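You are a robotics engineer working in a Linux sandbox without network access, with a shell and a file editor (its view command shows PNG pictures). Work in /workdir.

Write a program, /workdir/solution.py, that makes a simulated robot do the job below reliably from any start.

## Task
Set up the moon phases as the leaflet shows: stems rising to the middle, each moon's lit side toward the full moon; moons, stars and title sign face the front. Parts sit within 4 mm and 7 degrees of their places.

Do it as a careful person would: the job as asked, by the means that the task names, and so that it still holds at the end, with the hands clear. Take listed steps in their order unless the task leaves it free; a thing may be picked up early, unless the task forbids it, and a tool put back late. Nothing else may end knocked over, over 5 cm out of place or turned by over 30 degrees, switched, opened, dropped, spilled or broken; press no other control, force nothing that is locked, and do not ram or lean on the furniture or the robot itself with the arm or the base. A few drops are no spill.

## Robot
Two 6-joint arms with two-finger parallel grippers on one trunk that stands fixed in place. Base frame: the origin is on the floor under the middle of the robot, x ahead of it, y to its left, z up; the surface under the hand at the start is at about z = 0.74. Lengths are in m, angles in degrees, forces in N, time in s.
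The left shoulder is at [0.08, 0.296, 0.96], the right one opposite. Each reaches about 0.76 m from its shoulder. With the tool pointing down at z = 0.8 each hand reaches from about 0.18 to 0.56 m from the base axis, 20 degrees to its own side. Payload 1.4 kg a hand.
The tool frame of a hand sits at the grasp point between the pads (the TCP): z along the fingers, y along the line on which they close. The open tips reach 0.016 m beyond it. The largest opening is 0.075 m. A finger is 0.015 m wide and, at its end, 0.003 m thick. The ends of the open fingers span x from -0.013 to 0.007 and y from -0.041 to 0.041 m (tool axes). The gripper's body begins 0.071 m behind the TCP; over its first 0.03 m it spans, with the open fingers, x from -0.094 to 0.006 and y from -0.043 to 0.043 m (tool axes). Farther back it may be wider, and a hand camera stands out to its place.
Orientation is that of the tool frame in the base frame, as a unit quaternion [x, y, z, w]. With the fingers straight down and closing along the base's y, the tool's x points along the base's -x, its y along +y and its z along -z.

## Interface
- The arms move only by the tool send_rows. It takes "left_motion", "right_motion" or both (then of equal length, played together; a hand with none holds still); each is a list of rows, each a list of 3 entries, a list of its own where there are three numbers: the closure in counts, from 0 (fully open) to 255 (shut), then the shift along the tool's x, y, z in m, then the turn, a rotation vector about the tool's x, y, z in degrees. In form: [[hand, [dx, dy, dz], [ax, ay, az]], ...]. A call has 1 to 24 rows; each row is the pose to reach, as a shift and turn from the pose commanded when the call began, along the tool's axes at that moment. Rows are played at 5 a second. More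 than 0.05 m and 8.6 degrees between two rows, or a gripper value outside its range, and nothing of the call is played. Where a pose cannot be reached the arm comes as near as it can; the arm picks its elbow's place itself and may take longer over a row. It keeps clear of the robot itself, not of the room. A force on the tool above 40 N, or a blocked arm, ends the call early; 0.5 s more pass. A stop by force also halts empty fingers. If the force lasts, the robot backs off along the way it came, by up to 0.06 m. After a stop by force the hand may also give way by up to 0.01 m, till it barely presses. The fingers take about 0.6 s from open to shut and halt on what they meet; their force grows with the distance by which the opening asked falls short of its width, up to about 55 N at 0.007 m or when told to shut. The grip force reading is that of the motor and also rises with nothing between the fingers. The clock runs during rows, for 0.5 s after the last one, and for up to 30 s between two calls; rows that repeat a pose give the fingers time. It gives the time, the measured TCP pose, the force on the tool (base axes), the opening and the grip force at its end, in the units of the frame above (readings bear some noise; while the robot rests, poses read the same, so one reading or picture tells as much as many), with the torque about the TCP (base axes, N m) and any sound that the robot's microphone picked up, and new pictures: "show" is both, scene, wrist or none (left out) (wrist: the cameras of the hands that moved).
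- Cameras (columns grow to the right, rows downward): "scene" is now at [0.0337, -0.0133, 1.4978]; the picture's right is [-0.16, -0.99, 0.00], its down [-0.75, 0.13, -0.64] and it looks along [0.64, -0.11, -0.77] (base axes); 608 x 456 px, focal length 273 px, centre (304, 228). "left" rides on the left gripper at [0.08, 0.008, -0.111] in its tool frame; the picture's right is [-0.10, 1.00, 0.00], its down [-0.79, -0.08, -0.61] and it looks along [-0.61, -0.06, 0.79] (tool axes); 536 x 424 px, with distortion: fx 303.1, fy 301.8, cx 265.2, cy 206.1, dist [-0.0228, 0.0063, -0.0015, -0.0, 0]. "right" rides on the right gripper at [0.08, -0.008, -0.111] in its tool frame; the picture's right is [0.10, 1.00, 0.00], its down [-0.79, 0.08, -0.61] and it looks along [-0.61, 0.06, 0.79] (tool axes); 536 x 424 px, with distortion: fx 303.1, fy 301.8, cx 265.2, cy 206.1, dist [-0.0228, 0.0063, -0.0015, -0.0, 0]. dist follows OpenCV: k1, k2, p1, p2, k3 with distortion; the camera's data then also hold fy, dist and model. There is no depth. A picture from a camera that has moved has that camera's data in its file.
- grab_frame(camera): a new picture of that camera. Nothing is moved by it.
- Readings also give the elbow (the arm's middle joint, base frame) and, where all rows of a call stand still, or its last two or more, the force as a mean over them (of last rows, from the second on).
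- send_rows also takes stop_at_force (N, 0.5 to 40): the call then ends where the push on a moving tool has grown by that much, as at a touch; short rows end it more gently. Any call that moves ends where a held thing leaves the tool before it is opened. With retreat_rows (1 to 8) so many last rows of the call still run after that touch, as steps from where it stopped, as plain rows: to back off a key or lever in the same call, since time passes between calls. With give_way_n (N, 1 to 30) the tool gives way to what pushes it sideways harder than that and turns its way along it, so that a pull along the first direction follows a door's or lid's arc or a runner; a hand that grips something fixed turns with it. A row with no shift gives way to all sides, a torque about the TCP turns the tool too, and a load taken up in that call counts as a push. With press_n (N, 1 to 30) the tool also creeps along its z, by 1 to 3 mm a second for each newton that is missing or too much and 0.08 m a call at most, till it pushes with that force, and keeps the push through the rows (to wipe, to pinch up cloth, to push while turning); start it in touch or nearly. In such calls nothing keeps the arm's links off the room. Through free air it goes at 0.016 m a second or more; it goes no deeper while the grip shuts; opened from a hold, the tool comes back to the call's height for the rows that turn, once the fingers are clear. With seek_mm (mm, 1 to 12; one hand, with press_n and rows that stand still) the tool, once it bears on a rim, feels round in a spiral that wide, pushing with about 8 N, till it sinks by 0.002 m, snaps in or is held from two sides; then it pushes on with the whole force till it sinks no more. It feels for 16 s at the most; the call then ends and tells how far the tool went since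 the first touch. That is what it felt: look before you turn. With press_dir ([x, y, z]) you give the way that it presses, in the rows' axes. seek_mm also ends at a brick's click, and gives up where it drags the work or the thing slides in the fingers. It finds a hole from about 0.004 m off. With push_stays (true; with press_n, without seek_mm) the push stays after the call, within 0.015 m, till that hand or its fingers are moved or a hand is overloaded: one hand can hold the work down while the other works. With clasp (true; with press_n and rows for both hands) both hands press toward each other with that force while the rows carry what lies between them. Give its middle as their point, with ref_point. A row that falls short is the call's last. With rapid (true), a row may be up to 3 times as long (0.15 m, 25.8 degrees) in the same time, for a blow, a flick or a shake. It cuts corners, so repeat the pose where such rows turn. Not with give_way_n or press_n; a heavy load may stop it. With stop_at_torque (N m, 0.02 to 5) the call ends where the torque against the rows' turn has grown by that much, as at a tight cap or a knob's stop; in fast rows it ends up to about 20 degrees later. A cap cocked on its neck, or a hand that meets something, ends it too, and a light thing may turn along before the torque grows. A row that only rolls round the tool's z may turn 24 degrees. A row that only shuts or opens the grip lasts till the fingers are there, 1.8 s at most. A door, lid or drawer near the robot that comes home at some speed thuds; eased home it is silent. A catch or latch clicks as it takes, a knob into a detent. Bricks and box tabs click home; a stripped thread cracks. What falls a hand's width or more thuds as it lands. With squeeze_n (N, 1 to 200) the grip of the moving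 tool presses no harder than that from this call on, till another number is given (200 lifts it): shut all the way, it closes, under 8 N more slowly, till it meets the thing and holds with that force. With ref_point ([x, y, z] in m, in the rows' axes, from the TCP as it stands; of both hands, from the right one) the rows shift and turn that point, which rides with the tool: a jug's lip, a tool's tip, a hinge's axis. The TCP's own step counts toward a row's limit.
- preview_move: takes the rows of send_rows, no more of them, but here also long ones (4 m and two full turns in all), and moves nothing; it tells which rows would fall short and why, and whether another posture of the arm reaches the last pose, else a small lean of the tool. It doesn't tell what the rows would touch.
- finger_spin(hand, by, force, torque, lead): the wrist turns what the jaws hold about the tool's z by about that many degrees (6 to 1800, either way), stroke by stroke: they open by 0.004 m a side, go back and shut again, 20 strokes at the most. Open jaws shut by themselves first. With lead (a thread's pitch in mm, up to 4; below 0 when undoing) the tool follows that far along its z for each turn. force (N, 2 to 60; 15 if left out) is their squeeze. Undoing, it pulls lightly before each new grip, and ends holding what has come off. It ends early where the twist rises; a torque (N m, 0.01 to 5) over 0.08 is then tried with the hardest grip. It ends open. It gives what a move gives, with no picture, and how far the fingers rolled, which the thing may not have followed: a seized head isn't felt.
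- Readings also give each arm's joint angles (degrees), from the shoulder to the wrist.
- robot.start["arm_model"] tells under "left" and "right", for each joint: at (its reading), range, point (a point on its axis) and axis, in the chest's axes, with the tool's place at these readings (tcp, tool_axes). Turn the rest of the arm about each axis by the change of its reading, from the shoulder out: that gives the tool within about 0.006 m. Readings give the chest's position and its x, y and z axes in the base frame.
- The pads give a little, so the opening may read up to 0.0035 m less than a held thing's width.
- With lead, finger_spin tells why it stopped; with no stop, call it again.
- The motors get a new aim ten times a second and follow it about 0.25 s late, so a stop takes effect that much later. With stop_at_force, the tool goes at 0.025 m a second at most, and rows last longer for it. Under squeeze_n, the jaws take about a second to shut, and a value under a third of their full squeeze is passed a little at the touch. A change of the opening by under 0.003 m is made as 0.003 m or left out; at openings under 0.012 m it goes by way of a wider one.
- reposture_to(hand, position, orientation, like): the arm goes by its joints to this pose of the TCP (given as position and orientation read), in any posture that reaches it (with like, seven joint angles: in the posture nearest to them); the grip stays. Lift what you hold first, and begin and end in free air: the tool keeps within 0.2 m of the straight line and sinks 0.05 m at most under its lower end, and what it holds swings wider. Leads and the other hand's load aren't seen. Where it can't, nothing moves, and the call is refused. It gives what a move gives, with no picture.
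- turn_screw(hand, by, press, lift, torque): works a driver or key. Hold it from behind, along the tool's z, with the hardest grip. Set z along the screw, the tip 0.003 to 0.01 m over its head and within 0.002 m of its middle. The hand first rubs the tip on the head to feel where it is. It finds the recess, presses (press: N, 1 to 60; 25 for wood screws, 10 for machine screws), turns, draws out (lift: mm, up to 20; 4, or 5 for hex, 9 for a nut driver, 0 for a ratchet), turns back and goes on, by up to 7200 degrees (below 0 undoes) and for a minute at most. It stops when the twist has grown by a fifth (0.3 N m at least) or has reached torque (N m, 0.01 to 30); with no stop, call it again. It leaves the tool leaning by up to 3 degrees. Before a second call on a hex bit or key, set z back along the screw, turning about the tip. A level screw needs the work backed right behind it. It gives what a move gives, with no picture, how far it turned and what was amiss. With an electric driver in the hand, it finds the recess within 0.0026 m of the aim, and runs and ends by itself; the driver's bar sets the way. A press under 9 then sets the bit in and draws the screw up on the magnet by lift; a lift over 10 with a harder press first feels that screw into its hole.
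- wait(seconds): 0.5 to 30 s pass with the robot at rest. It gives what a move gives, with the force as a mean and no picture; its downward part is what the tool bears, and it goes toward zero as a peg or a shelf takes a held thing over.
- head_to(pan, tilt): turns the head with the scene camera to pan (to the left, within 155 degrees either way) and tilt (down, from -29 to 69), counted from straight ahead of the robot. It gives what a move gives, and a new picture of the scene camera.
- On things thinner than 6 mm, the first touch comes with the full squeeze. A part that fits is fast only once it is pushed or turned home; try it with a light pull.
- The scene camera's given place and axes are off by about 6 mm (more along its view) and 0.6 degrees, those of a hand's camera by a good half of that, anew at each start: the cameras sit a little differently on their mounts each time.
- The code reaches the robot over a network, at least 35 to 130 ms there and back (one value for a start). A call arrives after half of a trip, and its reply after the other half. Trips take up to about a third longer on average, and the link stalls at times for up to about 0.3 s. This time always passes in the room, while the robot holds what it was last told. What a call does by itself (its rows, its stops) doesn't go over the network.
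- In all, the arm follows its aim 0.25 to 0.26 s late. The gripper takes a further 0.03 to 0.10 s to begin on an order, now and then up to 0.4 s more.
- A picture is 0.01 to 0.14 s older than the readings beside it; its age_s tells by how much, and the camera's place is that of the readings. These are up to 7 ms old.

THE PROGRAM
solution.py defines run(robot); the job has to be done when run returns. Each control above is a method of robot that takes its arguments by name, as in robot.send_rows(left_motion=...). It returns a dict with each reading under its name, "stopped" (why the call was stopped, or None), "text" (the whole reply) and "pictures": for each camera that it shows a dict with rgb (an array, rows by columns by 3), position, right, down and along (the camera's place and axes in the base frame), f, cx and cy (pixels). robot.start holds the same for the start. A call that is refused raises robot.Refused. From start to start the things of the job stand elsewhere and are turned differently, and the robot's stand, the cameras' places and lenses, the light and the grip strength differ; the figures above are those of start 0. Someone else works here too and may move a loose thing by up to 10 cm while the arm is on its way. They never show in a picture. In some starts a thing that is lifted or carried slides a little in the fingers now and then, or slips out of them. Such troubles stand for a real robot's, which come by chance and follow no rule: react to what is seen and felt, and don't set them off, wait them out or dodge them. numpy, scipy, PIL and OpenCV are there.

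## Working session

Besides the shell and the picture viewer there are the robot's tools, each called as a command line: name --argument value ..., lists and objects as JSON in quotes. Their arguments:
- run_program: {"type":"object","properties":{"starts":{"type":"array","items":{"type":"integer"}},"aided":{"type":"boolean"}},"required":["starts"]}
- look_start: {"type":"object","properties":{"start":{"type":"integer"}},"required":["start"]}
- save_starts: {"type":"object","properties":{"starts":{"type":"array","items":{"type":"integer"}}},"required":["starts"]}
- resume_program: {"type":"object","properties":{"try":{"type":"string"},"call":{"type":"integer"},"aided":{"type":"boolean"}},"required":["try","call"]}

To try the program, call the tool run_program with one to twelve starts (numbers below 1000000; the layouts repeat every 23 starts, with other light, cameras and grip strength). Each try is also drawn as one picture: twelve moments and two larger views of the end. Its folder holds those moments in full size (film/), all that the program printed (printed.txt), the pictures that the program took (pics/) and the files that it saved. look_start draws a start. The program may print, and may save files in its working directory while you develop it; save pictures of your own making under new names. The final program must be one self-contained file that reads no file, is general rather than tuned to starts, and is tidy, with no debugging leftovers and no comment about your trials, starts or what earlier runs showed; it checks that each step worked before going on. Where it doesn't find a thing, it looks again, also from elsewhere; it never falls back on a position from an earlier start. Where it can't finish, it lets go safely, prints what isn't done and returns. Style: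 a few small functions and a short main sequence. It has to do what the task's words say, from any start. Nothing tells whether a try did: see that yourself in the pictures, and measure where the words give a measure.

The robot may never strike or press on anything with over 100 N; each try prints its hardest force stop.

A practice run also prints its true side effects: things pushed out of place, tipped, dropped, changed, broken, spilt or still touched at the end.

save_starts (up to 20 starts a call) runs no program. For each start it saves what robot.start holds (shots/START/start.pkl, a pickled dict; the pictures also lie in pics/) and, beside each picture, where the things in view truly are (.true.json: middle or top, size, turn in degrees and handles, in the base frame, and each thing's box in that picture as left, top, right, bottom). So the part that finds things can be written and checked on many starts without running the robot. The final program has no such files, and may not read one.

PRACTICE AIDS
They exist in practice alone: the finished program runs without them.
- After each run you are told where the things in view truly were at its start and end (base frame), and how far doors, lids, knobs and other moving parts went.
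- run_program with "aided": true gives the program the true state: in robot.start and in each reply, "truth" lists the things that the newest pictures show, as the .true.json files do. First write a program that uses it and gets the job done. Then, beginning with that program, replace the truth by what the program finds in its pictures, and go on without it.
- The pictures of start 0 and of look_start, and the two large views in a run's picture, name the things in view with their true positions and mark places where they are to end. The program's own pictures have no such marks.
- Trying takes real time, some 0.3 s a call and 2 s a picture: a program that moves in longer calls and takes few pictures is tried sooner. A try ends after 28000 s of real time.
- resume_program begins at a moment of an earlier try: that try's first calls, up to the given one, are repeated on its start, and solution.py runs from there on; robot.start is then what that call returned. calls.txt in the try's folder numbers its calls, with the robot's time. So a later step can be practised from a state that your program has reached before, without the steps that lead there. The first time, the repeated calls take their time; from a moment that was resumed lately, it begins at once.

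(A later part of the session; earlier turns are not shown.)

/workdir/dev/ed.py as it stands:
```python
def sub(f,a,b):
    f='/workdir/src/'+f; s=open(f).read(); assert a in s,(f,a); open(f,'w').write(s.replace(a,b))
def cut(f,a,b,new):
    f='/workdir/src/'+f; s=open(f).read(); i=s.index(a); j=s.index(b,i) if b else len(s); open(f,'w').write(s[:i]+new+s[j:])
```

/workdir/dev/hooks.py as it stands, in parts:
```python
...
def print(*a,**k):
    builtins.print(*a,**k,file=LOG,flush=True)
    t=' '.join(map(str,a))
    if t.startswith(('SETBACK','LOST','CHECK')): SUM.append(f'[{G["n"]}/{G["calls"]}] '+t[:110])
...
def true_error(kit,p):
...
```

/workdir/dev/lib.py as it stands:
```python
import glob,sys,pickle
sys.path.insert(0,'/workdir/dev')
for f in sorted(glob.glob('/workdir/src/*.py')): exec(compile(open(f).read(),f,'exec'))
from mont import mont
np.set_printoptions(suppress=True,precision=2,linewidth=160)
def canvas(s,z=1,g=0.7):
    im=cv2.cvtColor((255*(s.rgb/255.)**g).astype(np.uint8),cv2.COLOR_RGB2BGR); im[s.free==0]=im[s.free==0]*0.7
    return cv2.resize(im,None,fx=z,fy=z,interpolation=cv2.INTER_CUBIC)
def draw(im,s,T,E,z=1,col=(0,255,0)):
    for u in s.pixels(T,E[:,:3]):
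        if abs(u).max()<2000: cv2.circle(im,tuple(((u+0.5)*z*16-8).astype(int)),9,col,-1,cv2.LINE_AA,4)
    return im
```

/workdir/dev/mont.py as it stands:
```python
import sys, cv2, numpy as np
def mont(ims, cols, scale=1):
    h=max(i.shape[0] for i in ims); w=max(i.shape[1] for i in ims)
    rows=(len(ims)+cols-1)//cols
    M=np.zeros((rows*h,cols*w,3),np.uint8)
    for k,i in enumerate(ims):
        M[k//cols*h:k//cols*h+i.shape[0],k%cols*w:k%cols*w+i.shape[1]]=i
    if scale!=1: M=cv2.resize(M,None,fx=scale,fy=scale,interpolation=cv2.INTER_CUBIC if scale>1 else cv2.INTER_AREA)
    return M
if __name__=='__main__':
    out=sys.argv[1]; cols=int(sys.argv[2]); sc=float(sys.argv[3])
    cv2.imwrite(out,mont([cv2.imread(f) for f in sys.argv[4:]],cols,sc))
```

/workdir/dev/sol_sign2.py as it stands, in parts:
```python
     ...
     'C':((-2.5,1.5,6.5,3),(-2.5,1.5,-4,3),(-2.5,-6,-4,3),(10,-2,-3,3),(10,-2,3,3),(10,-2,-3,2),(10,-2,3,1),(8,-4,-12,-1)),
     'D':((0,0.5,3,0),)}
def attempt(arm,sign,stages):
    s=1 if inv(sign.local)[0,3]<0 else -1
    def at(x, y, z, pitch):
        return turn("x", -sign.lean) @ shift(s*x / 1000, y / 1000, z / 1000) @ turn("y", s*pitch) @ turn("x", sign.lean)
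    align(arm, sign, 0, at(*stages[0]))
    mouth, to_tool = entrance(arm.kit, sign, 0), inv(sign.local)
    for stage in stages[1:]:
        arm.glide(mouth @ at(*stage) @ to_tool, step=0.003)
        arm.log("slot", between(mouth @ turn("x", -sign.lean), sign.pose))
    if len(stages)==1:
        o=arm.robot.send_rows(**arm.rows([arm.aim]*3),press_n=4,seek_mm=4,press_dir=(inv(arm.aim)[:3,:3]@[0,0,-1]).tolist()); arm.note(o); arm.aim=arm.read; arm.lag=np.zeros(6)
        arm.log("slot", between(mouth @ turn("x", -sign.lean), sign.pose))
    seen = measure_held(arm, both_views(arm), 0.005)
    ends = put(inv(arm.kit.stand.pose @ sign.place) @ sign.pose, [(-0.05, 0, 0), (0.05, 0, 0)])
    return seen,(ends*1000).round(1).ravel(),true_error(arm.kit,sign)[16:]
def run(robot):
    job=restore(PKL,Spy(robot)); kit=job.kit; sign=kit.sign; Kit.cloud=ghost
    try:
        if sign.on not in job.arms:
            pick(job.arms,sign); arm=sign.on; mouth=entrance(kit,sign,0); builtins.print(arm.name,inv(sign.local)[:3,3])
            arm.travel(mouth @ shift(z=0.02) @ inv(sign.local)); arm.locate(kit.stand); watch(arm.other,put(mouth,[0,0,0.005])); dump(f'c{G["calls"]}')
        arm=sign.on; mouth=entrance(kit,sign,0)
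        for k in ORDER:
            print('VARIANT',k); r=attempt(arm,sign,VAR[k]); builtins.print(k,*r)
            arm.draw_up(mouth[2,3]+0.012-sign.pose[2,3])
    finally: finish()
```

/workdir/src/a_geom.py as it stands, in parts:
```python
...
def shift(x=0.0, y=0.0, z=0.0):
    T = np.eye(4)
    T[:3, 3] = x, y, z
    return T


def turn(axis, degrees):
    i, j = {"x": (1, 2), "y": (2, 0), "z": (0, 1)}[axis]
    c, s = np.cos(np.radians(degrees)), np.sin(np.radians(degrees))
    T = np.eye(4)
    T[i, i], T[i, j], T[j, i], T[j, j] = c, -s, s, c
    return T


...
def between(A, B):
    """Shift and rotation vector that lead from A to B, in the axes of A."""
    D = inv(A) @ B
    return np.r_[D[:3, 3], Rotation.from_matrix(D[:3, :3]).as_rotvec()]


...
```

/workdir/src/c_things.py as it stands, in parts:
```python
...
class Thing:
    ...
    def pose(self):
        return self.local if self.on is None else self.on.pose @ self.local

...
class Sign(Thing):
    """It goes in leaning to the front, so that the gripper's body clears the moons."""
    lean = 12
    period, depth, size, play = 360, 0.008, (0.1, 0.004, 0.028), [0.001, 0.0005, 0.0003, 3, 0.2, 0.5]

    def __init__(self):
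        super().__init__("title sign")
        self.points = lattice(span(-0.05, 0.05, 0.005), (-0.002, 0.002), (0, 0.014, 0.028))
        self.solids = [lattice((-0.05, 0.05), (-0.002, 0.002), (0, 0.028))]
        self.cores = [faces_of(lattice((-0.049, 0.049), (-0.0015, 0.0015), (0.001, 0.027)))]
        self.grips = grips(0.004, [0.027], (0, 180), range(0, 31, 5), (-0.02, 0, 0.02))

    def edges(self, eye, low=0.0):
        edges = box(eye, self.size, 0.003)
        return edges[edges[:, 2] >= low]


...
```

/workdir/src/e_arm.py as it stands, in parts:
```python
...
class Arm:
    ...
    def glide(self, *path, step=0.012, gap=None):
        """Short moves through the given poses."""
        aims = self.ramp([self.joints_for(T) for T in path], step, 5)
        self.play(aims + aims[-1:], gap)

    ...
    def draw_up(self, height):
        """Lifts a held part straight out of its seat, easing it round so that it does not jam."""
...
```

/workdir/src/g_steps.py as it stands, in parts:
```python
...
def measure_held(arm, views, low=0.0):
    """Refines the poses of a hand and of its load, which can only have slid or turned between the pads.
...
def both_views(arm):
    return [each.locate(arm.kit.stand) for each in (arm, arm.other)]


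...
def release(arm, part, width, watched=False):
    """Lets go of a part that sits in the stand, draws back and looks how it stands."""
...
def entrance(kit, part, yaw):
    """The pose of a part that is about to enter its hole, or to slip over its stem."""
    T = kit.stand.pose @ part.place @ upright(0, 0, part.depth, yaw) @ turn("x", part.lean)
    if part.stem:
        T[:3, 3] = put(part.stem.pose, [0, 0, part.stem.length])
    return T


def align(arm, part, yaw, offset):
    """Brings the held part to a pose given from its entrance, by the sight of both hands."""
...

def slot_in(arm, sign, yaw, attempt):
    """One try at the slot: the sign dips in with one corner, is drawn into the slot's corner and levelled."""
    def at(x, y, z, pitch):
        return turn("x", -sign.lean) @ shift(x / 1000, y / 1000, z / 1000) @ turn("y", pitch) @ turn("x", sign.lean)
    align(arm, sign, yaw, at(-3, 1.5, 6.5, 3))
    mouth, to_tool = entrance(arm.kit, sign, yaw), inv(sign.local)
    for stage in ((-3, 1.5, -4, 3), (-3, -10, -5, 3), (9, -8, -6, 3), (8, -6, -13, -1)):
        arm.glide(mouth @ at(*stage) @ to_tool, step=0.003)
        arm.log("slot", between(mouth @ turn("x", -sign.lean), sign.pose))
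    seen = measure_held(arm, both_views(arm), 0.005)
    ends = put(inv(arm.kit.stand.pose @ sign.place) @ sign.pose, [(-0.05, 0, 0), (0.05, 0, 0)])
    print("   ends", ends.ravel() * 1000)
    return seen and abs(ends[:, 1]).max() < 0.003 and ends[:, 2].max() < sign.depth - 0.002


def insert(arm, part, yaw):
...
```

resume_program --try "028_start11" --call 760 --aided true

```text
start 11: the program ran to its end; ended at 1503 s after 290 calls; force stops 0; side effects: moon plate is still touched; picture: runs/037_start11/film.png
truly, at the start (base frame, m): slate stand middle [0.481, -0.078, 0.753], turned -85.0 degrees; shortest stem middle [0.392, -0.425, 0.769], turned 92.0 degrees; crescent moon middle [0.488, 0.221, 0.783], turned -76.0 degrees; short stem middle [0.455, -0.368, 0.78], turned 92.0 degrees; half moon middle [0.591, 0.304, 0.783], turned 104.0 degrees; tall stem middle [0.524, -0.476, 0.791], turned 92.0 degrees; gibbous moon middle [0.413, 0.274, 0.783], turned -76.0 degrees; tallest stem middle [0.522, -0.421, 0.802], turned 92.0 degrees; full moon middle [0.529, 0.304, 0.783], turned -76.0 degrees; tall stem middle [0.459, -0.478, 0.791], turned 92.0 degrees; gibbous moon middle [0.549, 0.226, 0.783], turned 104.0 degrees; short stem middle [0.52, -0.366, 0.78], turned 92.0 degrees; half moon middle [0.432, 0.197, 0.783], turned 104.0 degrees; shortest stem middle [0.39, -0.37, 0.769], turned 92.0 degrees; crescent moon middle [0.468, 0.299, 0.783], turned -76.0 degrees; star pin middle [0.394, -0.48, 0.772], turned -88.0 degrees
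truly, at the end (base frame, m): slate stand middle [0.403, 0.03, 0.753], turned -64.0 degrees; shortest stem middle [0.477, -0.1, 0.773], turned 175.0 degrees; crescent moon middle [0.477, -0.099, 0.815], turned 115.0 degrees; short stem middle [0.455, -0.055, 0.784], turned 120.0 degrees; half moon middle [0.369, 0.123, 0.837], turned -64.0 degrees; tall stem middle [0.391, 0.08, 0.795], turned 155.0 degrees; gibbous moon middle [0.392, 0.079, 0.859], turned -64.0 degrees; tallest stem middle [0.412, 0.035, 0.806], turned 155.0 degrees; full moon middle [0.412, 0.035, 0.88], turned -64.0 degrees; tall stem middle [0.434, -0.01, 0.795], turned 157.0 degrees; gibbous moon middle [0.433, -0.009, 0.859], turned 115.0 degrees; short stem middle [0.369, 0.125, 0.784], turned 81.0 degrees; half moon middle [0.454, -0.054, 0.837], turned 116.0 degrees; shortest stem middle [0.348, 0.169, 0.773], turned 159.0 degrees; crescent moon middle [0.349, 0.167, 0.815], turned -62.0 degrees; star pin middle [0.497, -0.141, 0.776], turned -64.0 degrees
right [-0.02 -0.    0.03]
A True [-50.7   0.9   4.3  49.3   0.7   3.2] 
B True [-49.7   1.    3.7  50.3   0.5   5.4] 
C True [-40.8  -0.8   6.6  59.2  -0.3   8.3] 
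A True [-50.3   1.    3.5  49.7   0.5   3.3] 
B True [-48.8   1.2   8.4  51.2   0.8   9.6] 
C True [-44.5  -2.    8.9  55.5  -1.5   8.6] 
A True [-49.9   0.7   3.7  50.1   0.3   3.5] 
B True [-49.4   0.8   3.6  50.6   0.3   5.5] 
C True [-42.4  -0.1   6.7  57.6  -0.8   8.3] 
D True [-50.4   0.8   3.2  49.6   0.7   2.4] 
D True [-50.3   1.1   2.9  49.7   0.6   2.3]
```

```bash
cd /workdir; for r in 036_start6 037_start11; do awk '/VARIANT D/{f=1} f' runs/$r/dbg/log.txt | grep "slot \|TEXT\|TRUE" | sed 's/  */ /g' | cut -c1-330; done; grep -c . runs/037_start11/dbg/log.txt; grep "CHECK" runs/028_start11/dbg/log.txt | cut -c1-20; python - <<'EOF'
import re
t=open('/workdir/runs/037_start11/calls.txt').read().split('\n')
for i,l in enumerate(t):
    if 'seek' in l: print(t[i-1][:100]); print(l[:60],l[-200:]); print(t[i+1][:100])
EOF
```

```text
TEXT 240 the left tool went since the first touch: [0.0024, -0.0012, -0.0049]
 [76] l slot [ 0.4 4.3 -7.7 13.6 -1.5 0.2]
TEXT 258 the left tool went since the first touch: [0.0019, 0.0001, -0.0053] | stopped in row 3 (left hand): it sank and bears again, or is held from two sides; the commanded pose is now the measured one
 [82] l slot [-0.5 4.1 -6.7 13.5 -0.4 0.5]
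TEXT 264 the right tool went since the first touch: [0.0002, 0.0001, -0.0005]
 [77] r slot [-0.1 0.5 -5.4 12.2 -0.1 -0.6]
TEXT 281 the right tool went since the first touch: [0.0002, 0.0001, -0.0006]
 [83] r slot [-0.2 0.6 -6.1 12.1 -0. -0.3]
274
CHECK ['gibbous moon
```

```bash
cd /workdir; python - <<'EOF'
s=open('/workdir/dev/sol_sign2.py').read()
s=s.replace("'D':((0,0.5,3,0),)}","'D':((0,0.5,3,0),),'1':((2.5,0.5,3,0),),'2':((-2.5,0.5,3,0),),'3':((1,3,3,0),),'4':((-1,-2,3,0),),'5':((1.5,0.5,3,1),),'6':((-1.5,1.5,4,1),)}")
open('/workdir/dev/sol_sign2.py','w').write(s)
EOF
(echo "PKL='/workdir/runs/028_start11/dbg/c760.pkl'; ORDER='123456'"; cat dev/sol_sign2.py) > solution.py
```

```text
(no output)
```

resume_program --try "028_start11" --call 760 --aided true

```text
start 11: the program ran to its end; ended at 1304 s after 132 calls; force stops 0; side effects: moon plate is still touched; moon is still touched; picture: runs/038_start11/film.png
truly, at the start (base frame, m): slate stand middle [0.481, -0.078, 0.753], turned -85.0 degrees; shortest stem middle [0.392, -0.425, 0.769], turned 92.0 degrees; crescent moon middle [0.488, 0.221, 0.783], turned -76.0 degrees; short stem middle [0.455, -0.368, 0.78], turned 92.0 degrees; half moon middle [0.591, 0.304, 0.783], turned 104.0 degrees; tall stem middle [0.524, -0.476, 0.791], turned 92.0 degrees; gibbous moon middle [0.413, 0.274, 0.783], turned -76.0 degrees; tallest stem middle [0.522, -0.421, 0.802], turned 92.0 degrees; full moon middle [0.529, 0.304, 0.783], turned -76.0 degrees; tall stem middle [0.459, -0.478, 0.791], turned 92.0 degrees; gibbous moon middle [0.549, 0.226, 0.783], turned 104.0 degrees; short stem middle [0.52, -0.366, 0.78], turned 92.0 degrees; half moon middle [0.432, 0.197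, 0.783], turned 104.0 degrees; shortest stem middle [0.39, -0.37, 0.769], turned 92.0 degrees; crescent moon middle [0.468, 0.299, 0.783], turned -76.0 degrees; star pin middle [0.394, -0.48, 0.772], turned -88.0 degrees
truly, at the end (base frame, m): slate stand middle [0.403, 0.03, 0.753], turned -64.0 degrees; shortest stem middle [0.477, -0.1, 0.773], turned 175.0 degrees; crescent moon middle [0.476, -0.099, 0.815], turned 115.0 degrees; short stem middle [0.455, -0.055, 0.784], turned 120.0 degrees; half moon middle [0.369, 0.123, 0.837], turned -64.0 degrees; tall stem middle [0.391, 0.08, 0.795], turned 155.0 degrees; gibbous moon middle [0.392, 0.079, 0.859], turned -64.0 degrees; tallest stem middle [0.413, 0.035, 0.806], turned 155.0 degrees; full moon middle [0.413, 0.035, 0.881], turned -67.0 degrees; tall stem middle [0.434, -0.01, 0.795], turned 157.0 degrees; gibbous moon middle [0.433, -0.009, 0.859], turned 115.0 degrees; short stem middle [0.369, 0.125, 0.784], turned 81.0 degrees; half moon middle [0.454, -0.054, 0.837], turned 116.0 degrees; shortest stem middle [0.348, 0.169, 0.773], turned 159.0 degrees; crescent moon middle [0.349, 0.167, 0.815], turned -62.0 degrees; star pin middle [0.497, -0.141, 0.776], turned -64.0 degrees
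right [-0.02  0.    0.03]
1 True [-47.    1.6   4.3  53.    0.6   7.1] 
2 True [-52.4   1.4   9.   47.6   1.8   8. ] 
3 True [-49.2   4.9   8.6  50.8   5.7   7.9] 
4 True [-52.1  -0.1   8.6  47.9   1.    7.6] 
5 True [-49.5   1.1   2.9  50.5   0.6   1.7] 
6 True [-51.1   4.1   9.   48.9   3.2   7.6]
```

```bash
cd /workdir; grep "slot \|TEXT" runs/038_start11/dbg/log.txt | sed 's/  */ /g' | cut -c1-230
```

```text
TEXT 37 the right tool went since the first touch: [0.0004, 0.0008, -0.0042]
 [13] r slot [ 3. 1.1 -5.3 14.6 1. 0.2]
TEXT 58 the right tool went since the first touch: [0.0017, 0.0009, -0.0002]
 [21] r slot [-1.9 2.2 -0.7 11.9 0.5 0.2]
TEXT 73 the right tool went since the first touch: [0.0005, 0.0001, -0.0003]
 [27] r slot [ 0.2 4.3 -1.2 14.2 1.5 0.4]
TEXT 89 the right tool went since the first touch: [0.0009, 0.0005, -0.0004]
 [33] r slot [-2.3 -0. -1.2 13.4 0.7 0.7]
TEXT 105 the right tool went since the first touch: [0.0003, 0.0002, -0.0017]
 [39] r slot [ 1.8 1. -7.2 12.4 1.8 -0.5]
TEXT 124 the right tool went since the first touch: [0.0014, 0.0006, -0.001]
 [47] r slot [-0.9 3.9 -1.7 12.2 2.3 -0.6]
```

```bash
cd /workdir; sed -i 's/    lean = 12/    lean = 14/' src/c_things.py; python - <<'EOF'
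s=open('/workdir/dev/sol_sign2.py').read()
i=s.index("VAR={"); j=s.index("def attempt")
s=s[:i]+"""A=np.array(((-1,1.5,5,1),(-1,1.5,-3,1),(16,0,-3,1),(10,-6,-5,0),(-15,-4,-6,0),(15,-4,-7,0),(-10,-5,-9,0),(0,-5,-13,0)))
VAR={str(k):A+[x,y,0,0] for k,(x,y) in enumerate(((0,0),(2.5,0),(-2.5,0),(0,2),(0,-2),(1.5,1),(-1.5,-1)))}
"""+s[j:]
s=s.replace("            arm.draw_up(mouth[2,3]+0.012-sign.pose[2,3])\n","            if k!='0': arm.draw_up(mouth[2,3]+0.012-sign.pose[2,3])\n        release(arm,sign,0.004,True); builtins.print(between(sign.place,sign.local)*1000,true_error(kit,sign))\n")
open('/workdir/dev/sol_sign2.py','w').write(s)
EOF
(echo "PKL='/workdir/runs/028_start11/dbg/c760.pkl'; ORDER='1234560'"; cat dev/sol_sign2.py) > solution.py
```

```text
(no output)
```

resume_program --try "028_start11" --call 760 --aided true

```text
start 11: the program ran to its end; ended at 1284 s after 171 calls; force stops 0; side effects: none; picture: runs/039_start11/film.png
truly, at the start (base frame, m): slate stand middle [0.481, -0.078, 0.753], turned -85.0 degrees; shortest stem middle [0.392, -0.425, 0.769], turned 92.0 degrees; crescent moon middle [0.488, 0.221, 0.783], turned -76.0 degrees; short stem middle [0.455, -0.368, 0.78], turned 92.0 degrees; half moon middle [0.591, 0.304, 0.783], turned 104.0 degrees; tall stem middle [0.524, -0.476, 0.791], turned 92.0 degrees; gibbous moon middle [0.413, 0.274, 0.783], turned -76.0 degrees; tallest stem middle [0.522, -0.421, 0.802], turned 92.0 degrees; full moon middle [0.529, 0.304, 0.783], turned -76.0 degrees; tall stem middle [0.459, -0.478, 0.791], turned 92.0 degrees; gibbous moon middle [0.549, 0.226, 0.783], turned 104.0 degrees; short stem middle [0.52, -0.366, 0.78], turned 92.0 degrees; half moon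 middle [0.432, 0.197, 0.783], turned 104.0 degrees; shortest stem middle [0.39, -0.37, 0.769], turned 92.0 degrees; crescent moon middle [0.468, 0.299, 0.783], turned -76.0 degrees; star pin middle [0.394, -0.48, 0.772], turned -88.0 degrees
truly, at the end (base frame, m): slate stand middle [0.403, 0.03, 0.753], turned -64.0 degrees; shortest stem middle [0.477, -0.1, 0.773], turned 175.0 degrees; crescent moon middle [0.476, -0.099, 0.815], turned 115.0 degrees; short stem middle [0.455, -0.055, 0.784], turned 120.0 degrees; half moon middle [0.369, 0.123, 0.837], turned -64.0 degrees; tall stem middle [0.39, 0.08, 0.795], turned 155.0 degrees; gibbous moon middle [0.392, 0.079, 0.859], turned -64.0 degrees; tallest stem middle [0.412, 0.035, 0.806], turned 155.0 degrees; full moon middle [0.412, 0.035, 0.88], turned -64.0 degrees; tall stem middle [0.434, -0.01, 0.795], turned 157.0 degrees; gibbous moon middle [0.433, -0.009, 0.859], turned 115.0 degrees; short stem middle [0.369, 0.125, 0.784], turned 81.0 degrees; half moon middle [0.454, -0.054, 0.837], turned 116.0 degrees; shortest stem middle [0.348, 0.169, 0.773], turned 159.0 degrees; crescent moon middle [0.349, 0.167, 0.815], turned -62.0 degrees; star pin middle [0.497, -0.141, 0.776], turned -64.0 degrees
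right [-0.02  0.    0.03]
1 True [-50.2   0.8   4.9  49.8   0.6   7. ] 
2 True [-50.1   1.2   4.6  49.9   0.7   7.3] 
3 True [-45.4   6.2   9.2  54.5   5.5  12.1] 
4 True [-49.5   1.    4.1  50.4   0.2   6.3] 
5 True [-50.6   0.9   4.7  49.4   0.6   5.8] 
6 True [-50.3   0.8   4.3  49.7   0.3   6.8] 
0 True [-50.6   0.9   8.3  49.4   0.9   9.4] 
[-0.73 -0.08  0.87 -3.96  0.72 -3.1 ]
```

```bash
cd /workdir; (echo "PKL='/workdir/runs/035_start6/dbg/c62.pkl'; ORDER='1234560'"; cat dev/sol_sign2.py) > solution.py
```

```text
(no output)
```

resume_program --try "035_start6" --call 62 --aided true

```text
start 6: the program ran to its end; ended at 328 s after 183 calls; force stops 0; side effects: none; picture: runs/040_start6/film.png
truly, at the start (base frame, m): slate stand middle [0.514, 0.024, 0.753], turned -99.0 degrees; shortest stem middle [0.428, -0.346, 0.769], turned 100.0 degrees; crescent moon middle [0.43, 0.324, 0.783], turned -93.0 degrees; short stem middle [0.482, -0.28, 0.78], turned 100.0 degrees; half moon middle [0.552, 0.374, 0.783], turned 87.0 degrees; tall stem middle [0.566, -0.377, 0.791], turned 100.0 degrees; gibbous moon middle [0.373, 0.397, 0.783], turned -93.0 degrees; tallest stem middle [0.556, -0.323, 0.802], turned 100.0 degrees; full moon middle [0.493, 0.391, 0.783], turned -93.0 degrees; tall stem middle [0.502, -0.389, 0.791], turned 100.0 degrees; gibbous moon middle [0.489, 0.311, 0.783], turned 87.0 degrees; short stem middle [0.546, -0.269, 0.78], turned 100.0 degrees; half moon middle [0.37, 0.317, 0.783], turned 87.0 degrees; shortest stem middle [0.418, -0.292, 0.769], turned 100.0 degrees; crescent moon middle [0.434, 0.404, 0.783], turned -93.0 degrees; star pin middle [0.438, -0.4, 0.772], turned -80.0 degrees
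truly, at the end (base frame, m): slate stand middle [0.409, 0.012, 0.753], turned -82.0 degrees; crescent moon middle [0.43, 0.324, 0.783], turned -93.0 degrees; short stem middle [0.482, -0.28, 0.78], turned 100.0 degrees; half moon middle [0.552, 0.374, 0.783], turned 87.0 degrees; tall stem middle [0.566, -0.377, 0.791], turned 100.0 degrees; gibbous moon middle [0.373, 0.397, 0.783], turned -93.0 degrees; tallest stem middle [0.556, -0.323, 0.802], turned 100.0 degrees; gibbous moon middle [0.489, 0.311, 0.783], turned 87.0 degrees; short stem middle [0.546, -0.269, 0.78], turned 100.0 degrees; half moon middle [0.37, 0.317, 0.783], turned 87.0 degrees; shortest stem middle [0.418, -0.292, 0.769], turned 100.0 degrees; crescent moon middle [0.434, 0.404, 0.783], turned -93.0 degrees; star pin middle [0.492, -0.334, 0.772], turned -80.0 degrees; title sign middle [0.387, 0.01, 0.772], turned -82.0 degrees; slotted block middle [0.294, 0.016, 0.747], turned -68.0 degrees; stem rack middle [0.495, -0.334, 0.749], turned -80.0 degrees
1 True [-51.5  -0.8   7.3  48.5  -0.9   7.6] 
2 True [-48.5   1.5   3.1  51.5   2.6   3.4] 
3 True [-49.3   1.3   3.6  50.7   2.3   3.3] 
4 True [-49.3   0.7   7.1  50.7   1.4   7. ] 
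5 True [-49.    1.3   6.2  50.9   2.5   3.8] 
6 True [-47.6   0.3   8.1  52.4   1.    7.8] 
0 True [-50.2   0.5   5.9  49.8   1.4   3.9] 
[ 0.16 -0.04 -0.99  0.99 -0.64  6.9 ]
```

```bash
cd /workdir; sed -i 's/    lean = 14/    lean = 12/' src/c_things.py; cat > /tmp/e2.py <<'EOF'
import sys; sys.path.insert(0,'/workdir/dev')
from ed import *
cut('g_steps.py','def slot_in','    seen = measure_held(arm, both_views(arm), 0.005)','''def slot_in(arm, sign, yaw, attempt):
    """One try at the slot: the end farther from the grip dips in first, then strokes along the slot work the rest in."""
    far = 1 if inv(sign.local)[0, 3] < 0 else -1

    def at(x, y, z, pitch):
        return turn("x", -sign.lean) @ shift(far * x / 1000, y / 1000, z / 1000) @ turn("y", far * pitch) @ turn("x", sign.lean)
    align(arm, sign, yaw, at(-1, 1.2, 5, 1))
    mouth, to_tool = entrance(arm.kit, sign, yaw), inv(sign.local)
    for stroke in ((-1, 1.2, -3, 1), (16, 0, -3, 1), (10, -6, -5, 0), (-14, -4, -6, 0), (14, -4, -7, 0), (0, -4, -13, 0)):
        arm.glide(mouth @ at(*stroke) @ to_tool, step=0.003)
        arm.log("slot", between(mouth @ turn("x", -sign.lean), sign.pose))
''')
EOF
python /tmp/e2.py; for d in runs/0[1-3]*; do n=$(cat $d/dbg/log.txt $d/printed.txt 2>/dev/null | grep -c "^   place "); s=$(cat $d/dbg/log.txt $d/printed.txt 2>/dev/null | grep -c "^SETBACK.*left the tool"); [ $n -gt 0 -o $s -gt 0 ] && echo -n "${d#runs/}:$n/$s "; done; echo; grep -h -B3 "^SETBACK.*left the tool" runs/0[1-3]*/dbg/log.txt runs/0[1-3]*/printed.txt | cut -c1-130 | head -40; sed -n 1,3p runs/021_start9/calls.txt; sed -n 49,54p runs/021_start9/calls.txt | cut -c1-200
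```

```text
021_start0:5/1 021_start9:1/1 022_start0:16/0 022_start2:18/0 022_start20:15/0 022_start9:15/0 023_start2:3/0 024_start2:4/0 028_start1:17/0 028_start11:18/0 028_start14:19/0 028_start15:17/0 028_start4:19/0 028_start6:12/0 029_start12:17/1 029_start14:14/0 029_start17:11/1 029_start22:11/0 029_start4:18/0 029_start6:14/0 033_start14:7/0 033_start17:11/0 033_start22:18/0 033_start6:19/0 
  [13] r in hand [ 1.  -0.  -0.2  0.   0.3  0. ]
   slide [0.58 0.54 0.19] [0. 0. 0.]
   slide [-2.69  6.47  2.26] [0.35 0.32 0.11]
SETBACK the right arm was stopped: stopped in row 4 (right hand): the held thing left the tool; the commanded pose is now the meas
--
  [12] l stand q 0.85 [-0.2 -0.2 -0.   0.  -0.3  0.1]
  [12] l in hand [-1.6  0.  -0.8 -0.1 -0.1  0.2]
   slide [11.54 -3.21  0.05] [0. 0. 0.]
SETBACK the left arm was stopped: stopped in row 6 (left hand): the held thing left the tool; the commanded pose is now the measur
--
  [80] r stem rack q 0.93 [ 0.3  0.  -0.4  0.2  0.1 -0. ]
  [80] r in hand [-2.9 -0.3 -1.3 -0.5  0.8  0.2]
   place 120 1.2949580290787972
SETBACK the right arm was stopped: stopped in row 4 (right hand): the held thing left the tool; the commanded pose is now the meas
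--
  [15] r stem rack q 0.74 [-0.   0.3  0.3  0.1  0.1  0.1]
  [15] r in hand [-0.  -0.3  1.5 -0.   0.7  0.1]
   place 130 1.287761925228684
SETBACK the right arm was stopped: stopped in row 12 (right hand): the held thing left the tool; the commanded pose is now the mea
1 2.2 s send_rows
2 4.4 s send_rows
3 5.5 s head_to
49 79.7 s send_rows
50 79.8 s grab_frame
51 81.9 s send_rows
52 85.4 s send_rows
53 86.6 s send_rows
54 88.0 s send_rows
```

```bash
cd /workdir; grep -h "SETBACK\|LOST" runs/029_start17/dbg/log.txt runs/029_start12/dbg/log.txt | cut -c1-140; ls runs/021_start0 runs/021_start0/film | tr '\n' ' '; ls runs/021_start0/pics | tail -3; ls runs/021_start9/pics | tail -3;  ls runs/029_start17/pics | grep scene | tr '\n' ' '; ls runs/021_start0/dbg runs/021_start9/dbg runs/029_start17/dbg | grep -v "^[0-9]*\.\(pkl\|jpg\)" | tr '\n' ' '
```

```text
SETBACK the left arm was stopped: stopped in row 6 (left hand): the held thing left the tool; the commanded pose is now the measured one
SETBACK the right arm was stopped: out of reach
SETBACK the 116 mm stem is not where it was
SETBACK the 94 mm stem is not where it was
SETBACK the right arm was stopped: stopped in row 2 (right hand): the force on the tool passed its limit at 40 N (the readings are from afte
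SETBACK the 116 mm stem is not where it was
SETBACK the 116 mm stem is not where it was
SETBACK the 116 mm stem is not where it was
LOST giving up
LOST giving up
SETBACK the right arm was stopped: stopped in row 4 (right hand): the held thing left the tool; the commanded pose is now the measured one
SETBACK the stand does not follow
runs/021_start0: calls.txt dbg film film.png pics printed.txt solution.py  runs/021_start0/film: 00_0s.png 01_20s.png 02_45s.png 03_62s.png 04_78s.png 05_97s.png 06_127s.png 07_154s.png 08_187s.png 09_222s.png 10_276s.png 11_307s.png 242_right.png
244_right.json
244_right.png
058_right.png
061_right.json
061_right.png
000_scene.json 000_scene.png 003_scene.json 003_scene.png 021_scene.json 021_scene.png 054_scene.json 054_scene.png 079_scene.json 079_scene.png 112_scene.json 112_scene.png 208_scene.json 208_scene.png 299_scene.json 299_scene.png 537_scene.json 537_scene.png 609_scene.json 609_scene.png 622_scene.json 622_scene.png 635_scene.json 635_scene.png runs/021_start0/dbg: c115.pkl c167.pkl c203.pkl c44.pkl c78.pkl end.pkl  runs/021_start9/dbg: c42.pkl end.pkl  runs/029_start17/dbg: c179.pkl c264.pkl c351.pkl c393.pkl c435.pkl c491.pkl c537.pkl c65.pkl end.pkl log.txt lost587.pkl 
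```

```bash
cd /workdir; python - <<'EOF'
import cv2,sys
sys.path.insert(0,'dev')
from mont import mont
a=cv2.imread('runs/021_start0/pics/244_right.png'); b=cv2.imread('runs/021_start9/pics/061_right.png'); c=cv2.imread('runs/029_start17/pics/635_scene.png'); d=cv2.imread('runs/029_start17/pics/208_scene.png')
import glob
e=cv2.imread(sorted(glob.glob('runs/029_start17/pics/0[1]*_left.png'))[-1]); f=cv2.imread(sorted(glob.glob('runs/029_start17/pics/62*t.png'))[-1])
R=lambda x:cv2.resize(cv2.rotate(x,cv2.ROTATE_180),(536,424))
cv2.imwrite('v/a.png',mont([R(a),R(b),cv2.resize(c[60:380,100:505],(536,424)),R(e),R(f),cv2.resize(d[60:380,100:505],(536,424))],3,1))
EOF
grep -n -B12 "SETBACK the right arm was stopped: out of reach" runs/029_start17/dbg/log.txt | cut -c1-200
```

```text
43-  [20] r stem rack q 0.83 [-0.4 -0.3 -0.1 -0.1 -0.   0. ]
44-  [20] r grasp [-1.6  0.6 -1.4  0.1  0.3  0.1]
45-   opening 0.007
46-  [21] r stem rack q 0.79 [ 0.1  0.1 -0.1  0.1 -0.1  0. ]
47-  [21] r in hand [-1.5  0.3 -2.3  0.1 -0.2  0.2]
48-   place 140 1.291093443235468
49-  [22] r stand q 0.71 [12.8 -6.   6.  -4.7  5.7  2.3]
50-  [23] r stand q 0.76 [ 2.5 -2.5  0.6 -1.   1.4  0.6]
51-  [24] l stand q 0.86 [-2.2 -1.6  0.7 -0.7 -0.3  0. ]
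52-  [24] r hand [0.31 0.98 0.78] 44.0 [ 3.  -2.8 -1.2 -0.   0.  -0. ]
53-  [24] r held [-0.8  0.1 -0.5  0.1 -1.4 -0.1]
54-  [24] r align [-6.7 -9.3 22.1  6.4  6.1  0. ]
55:SETBACK the right arm was stopped: out of reach
```

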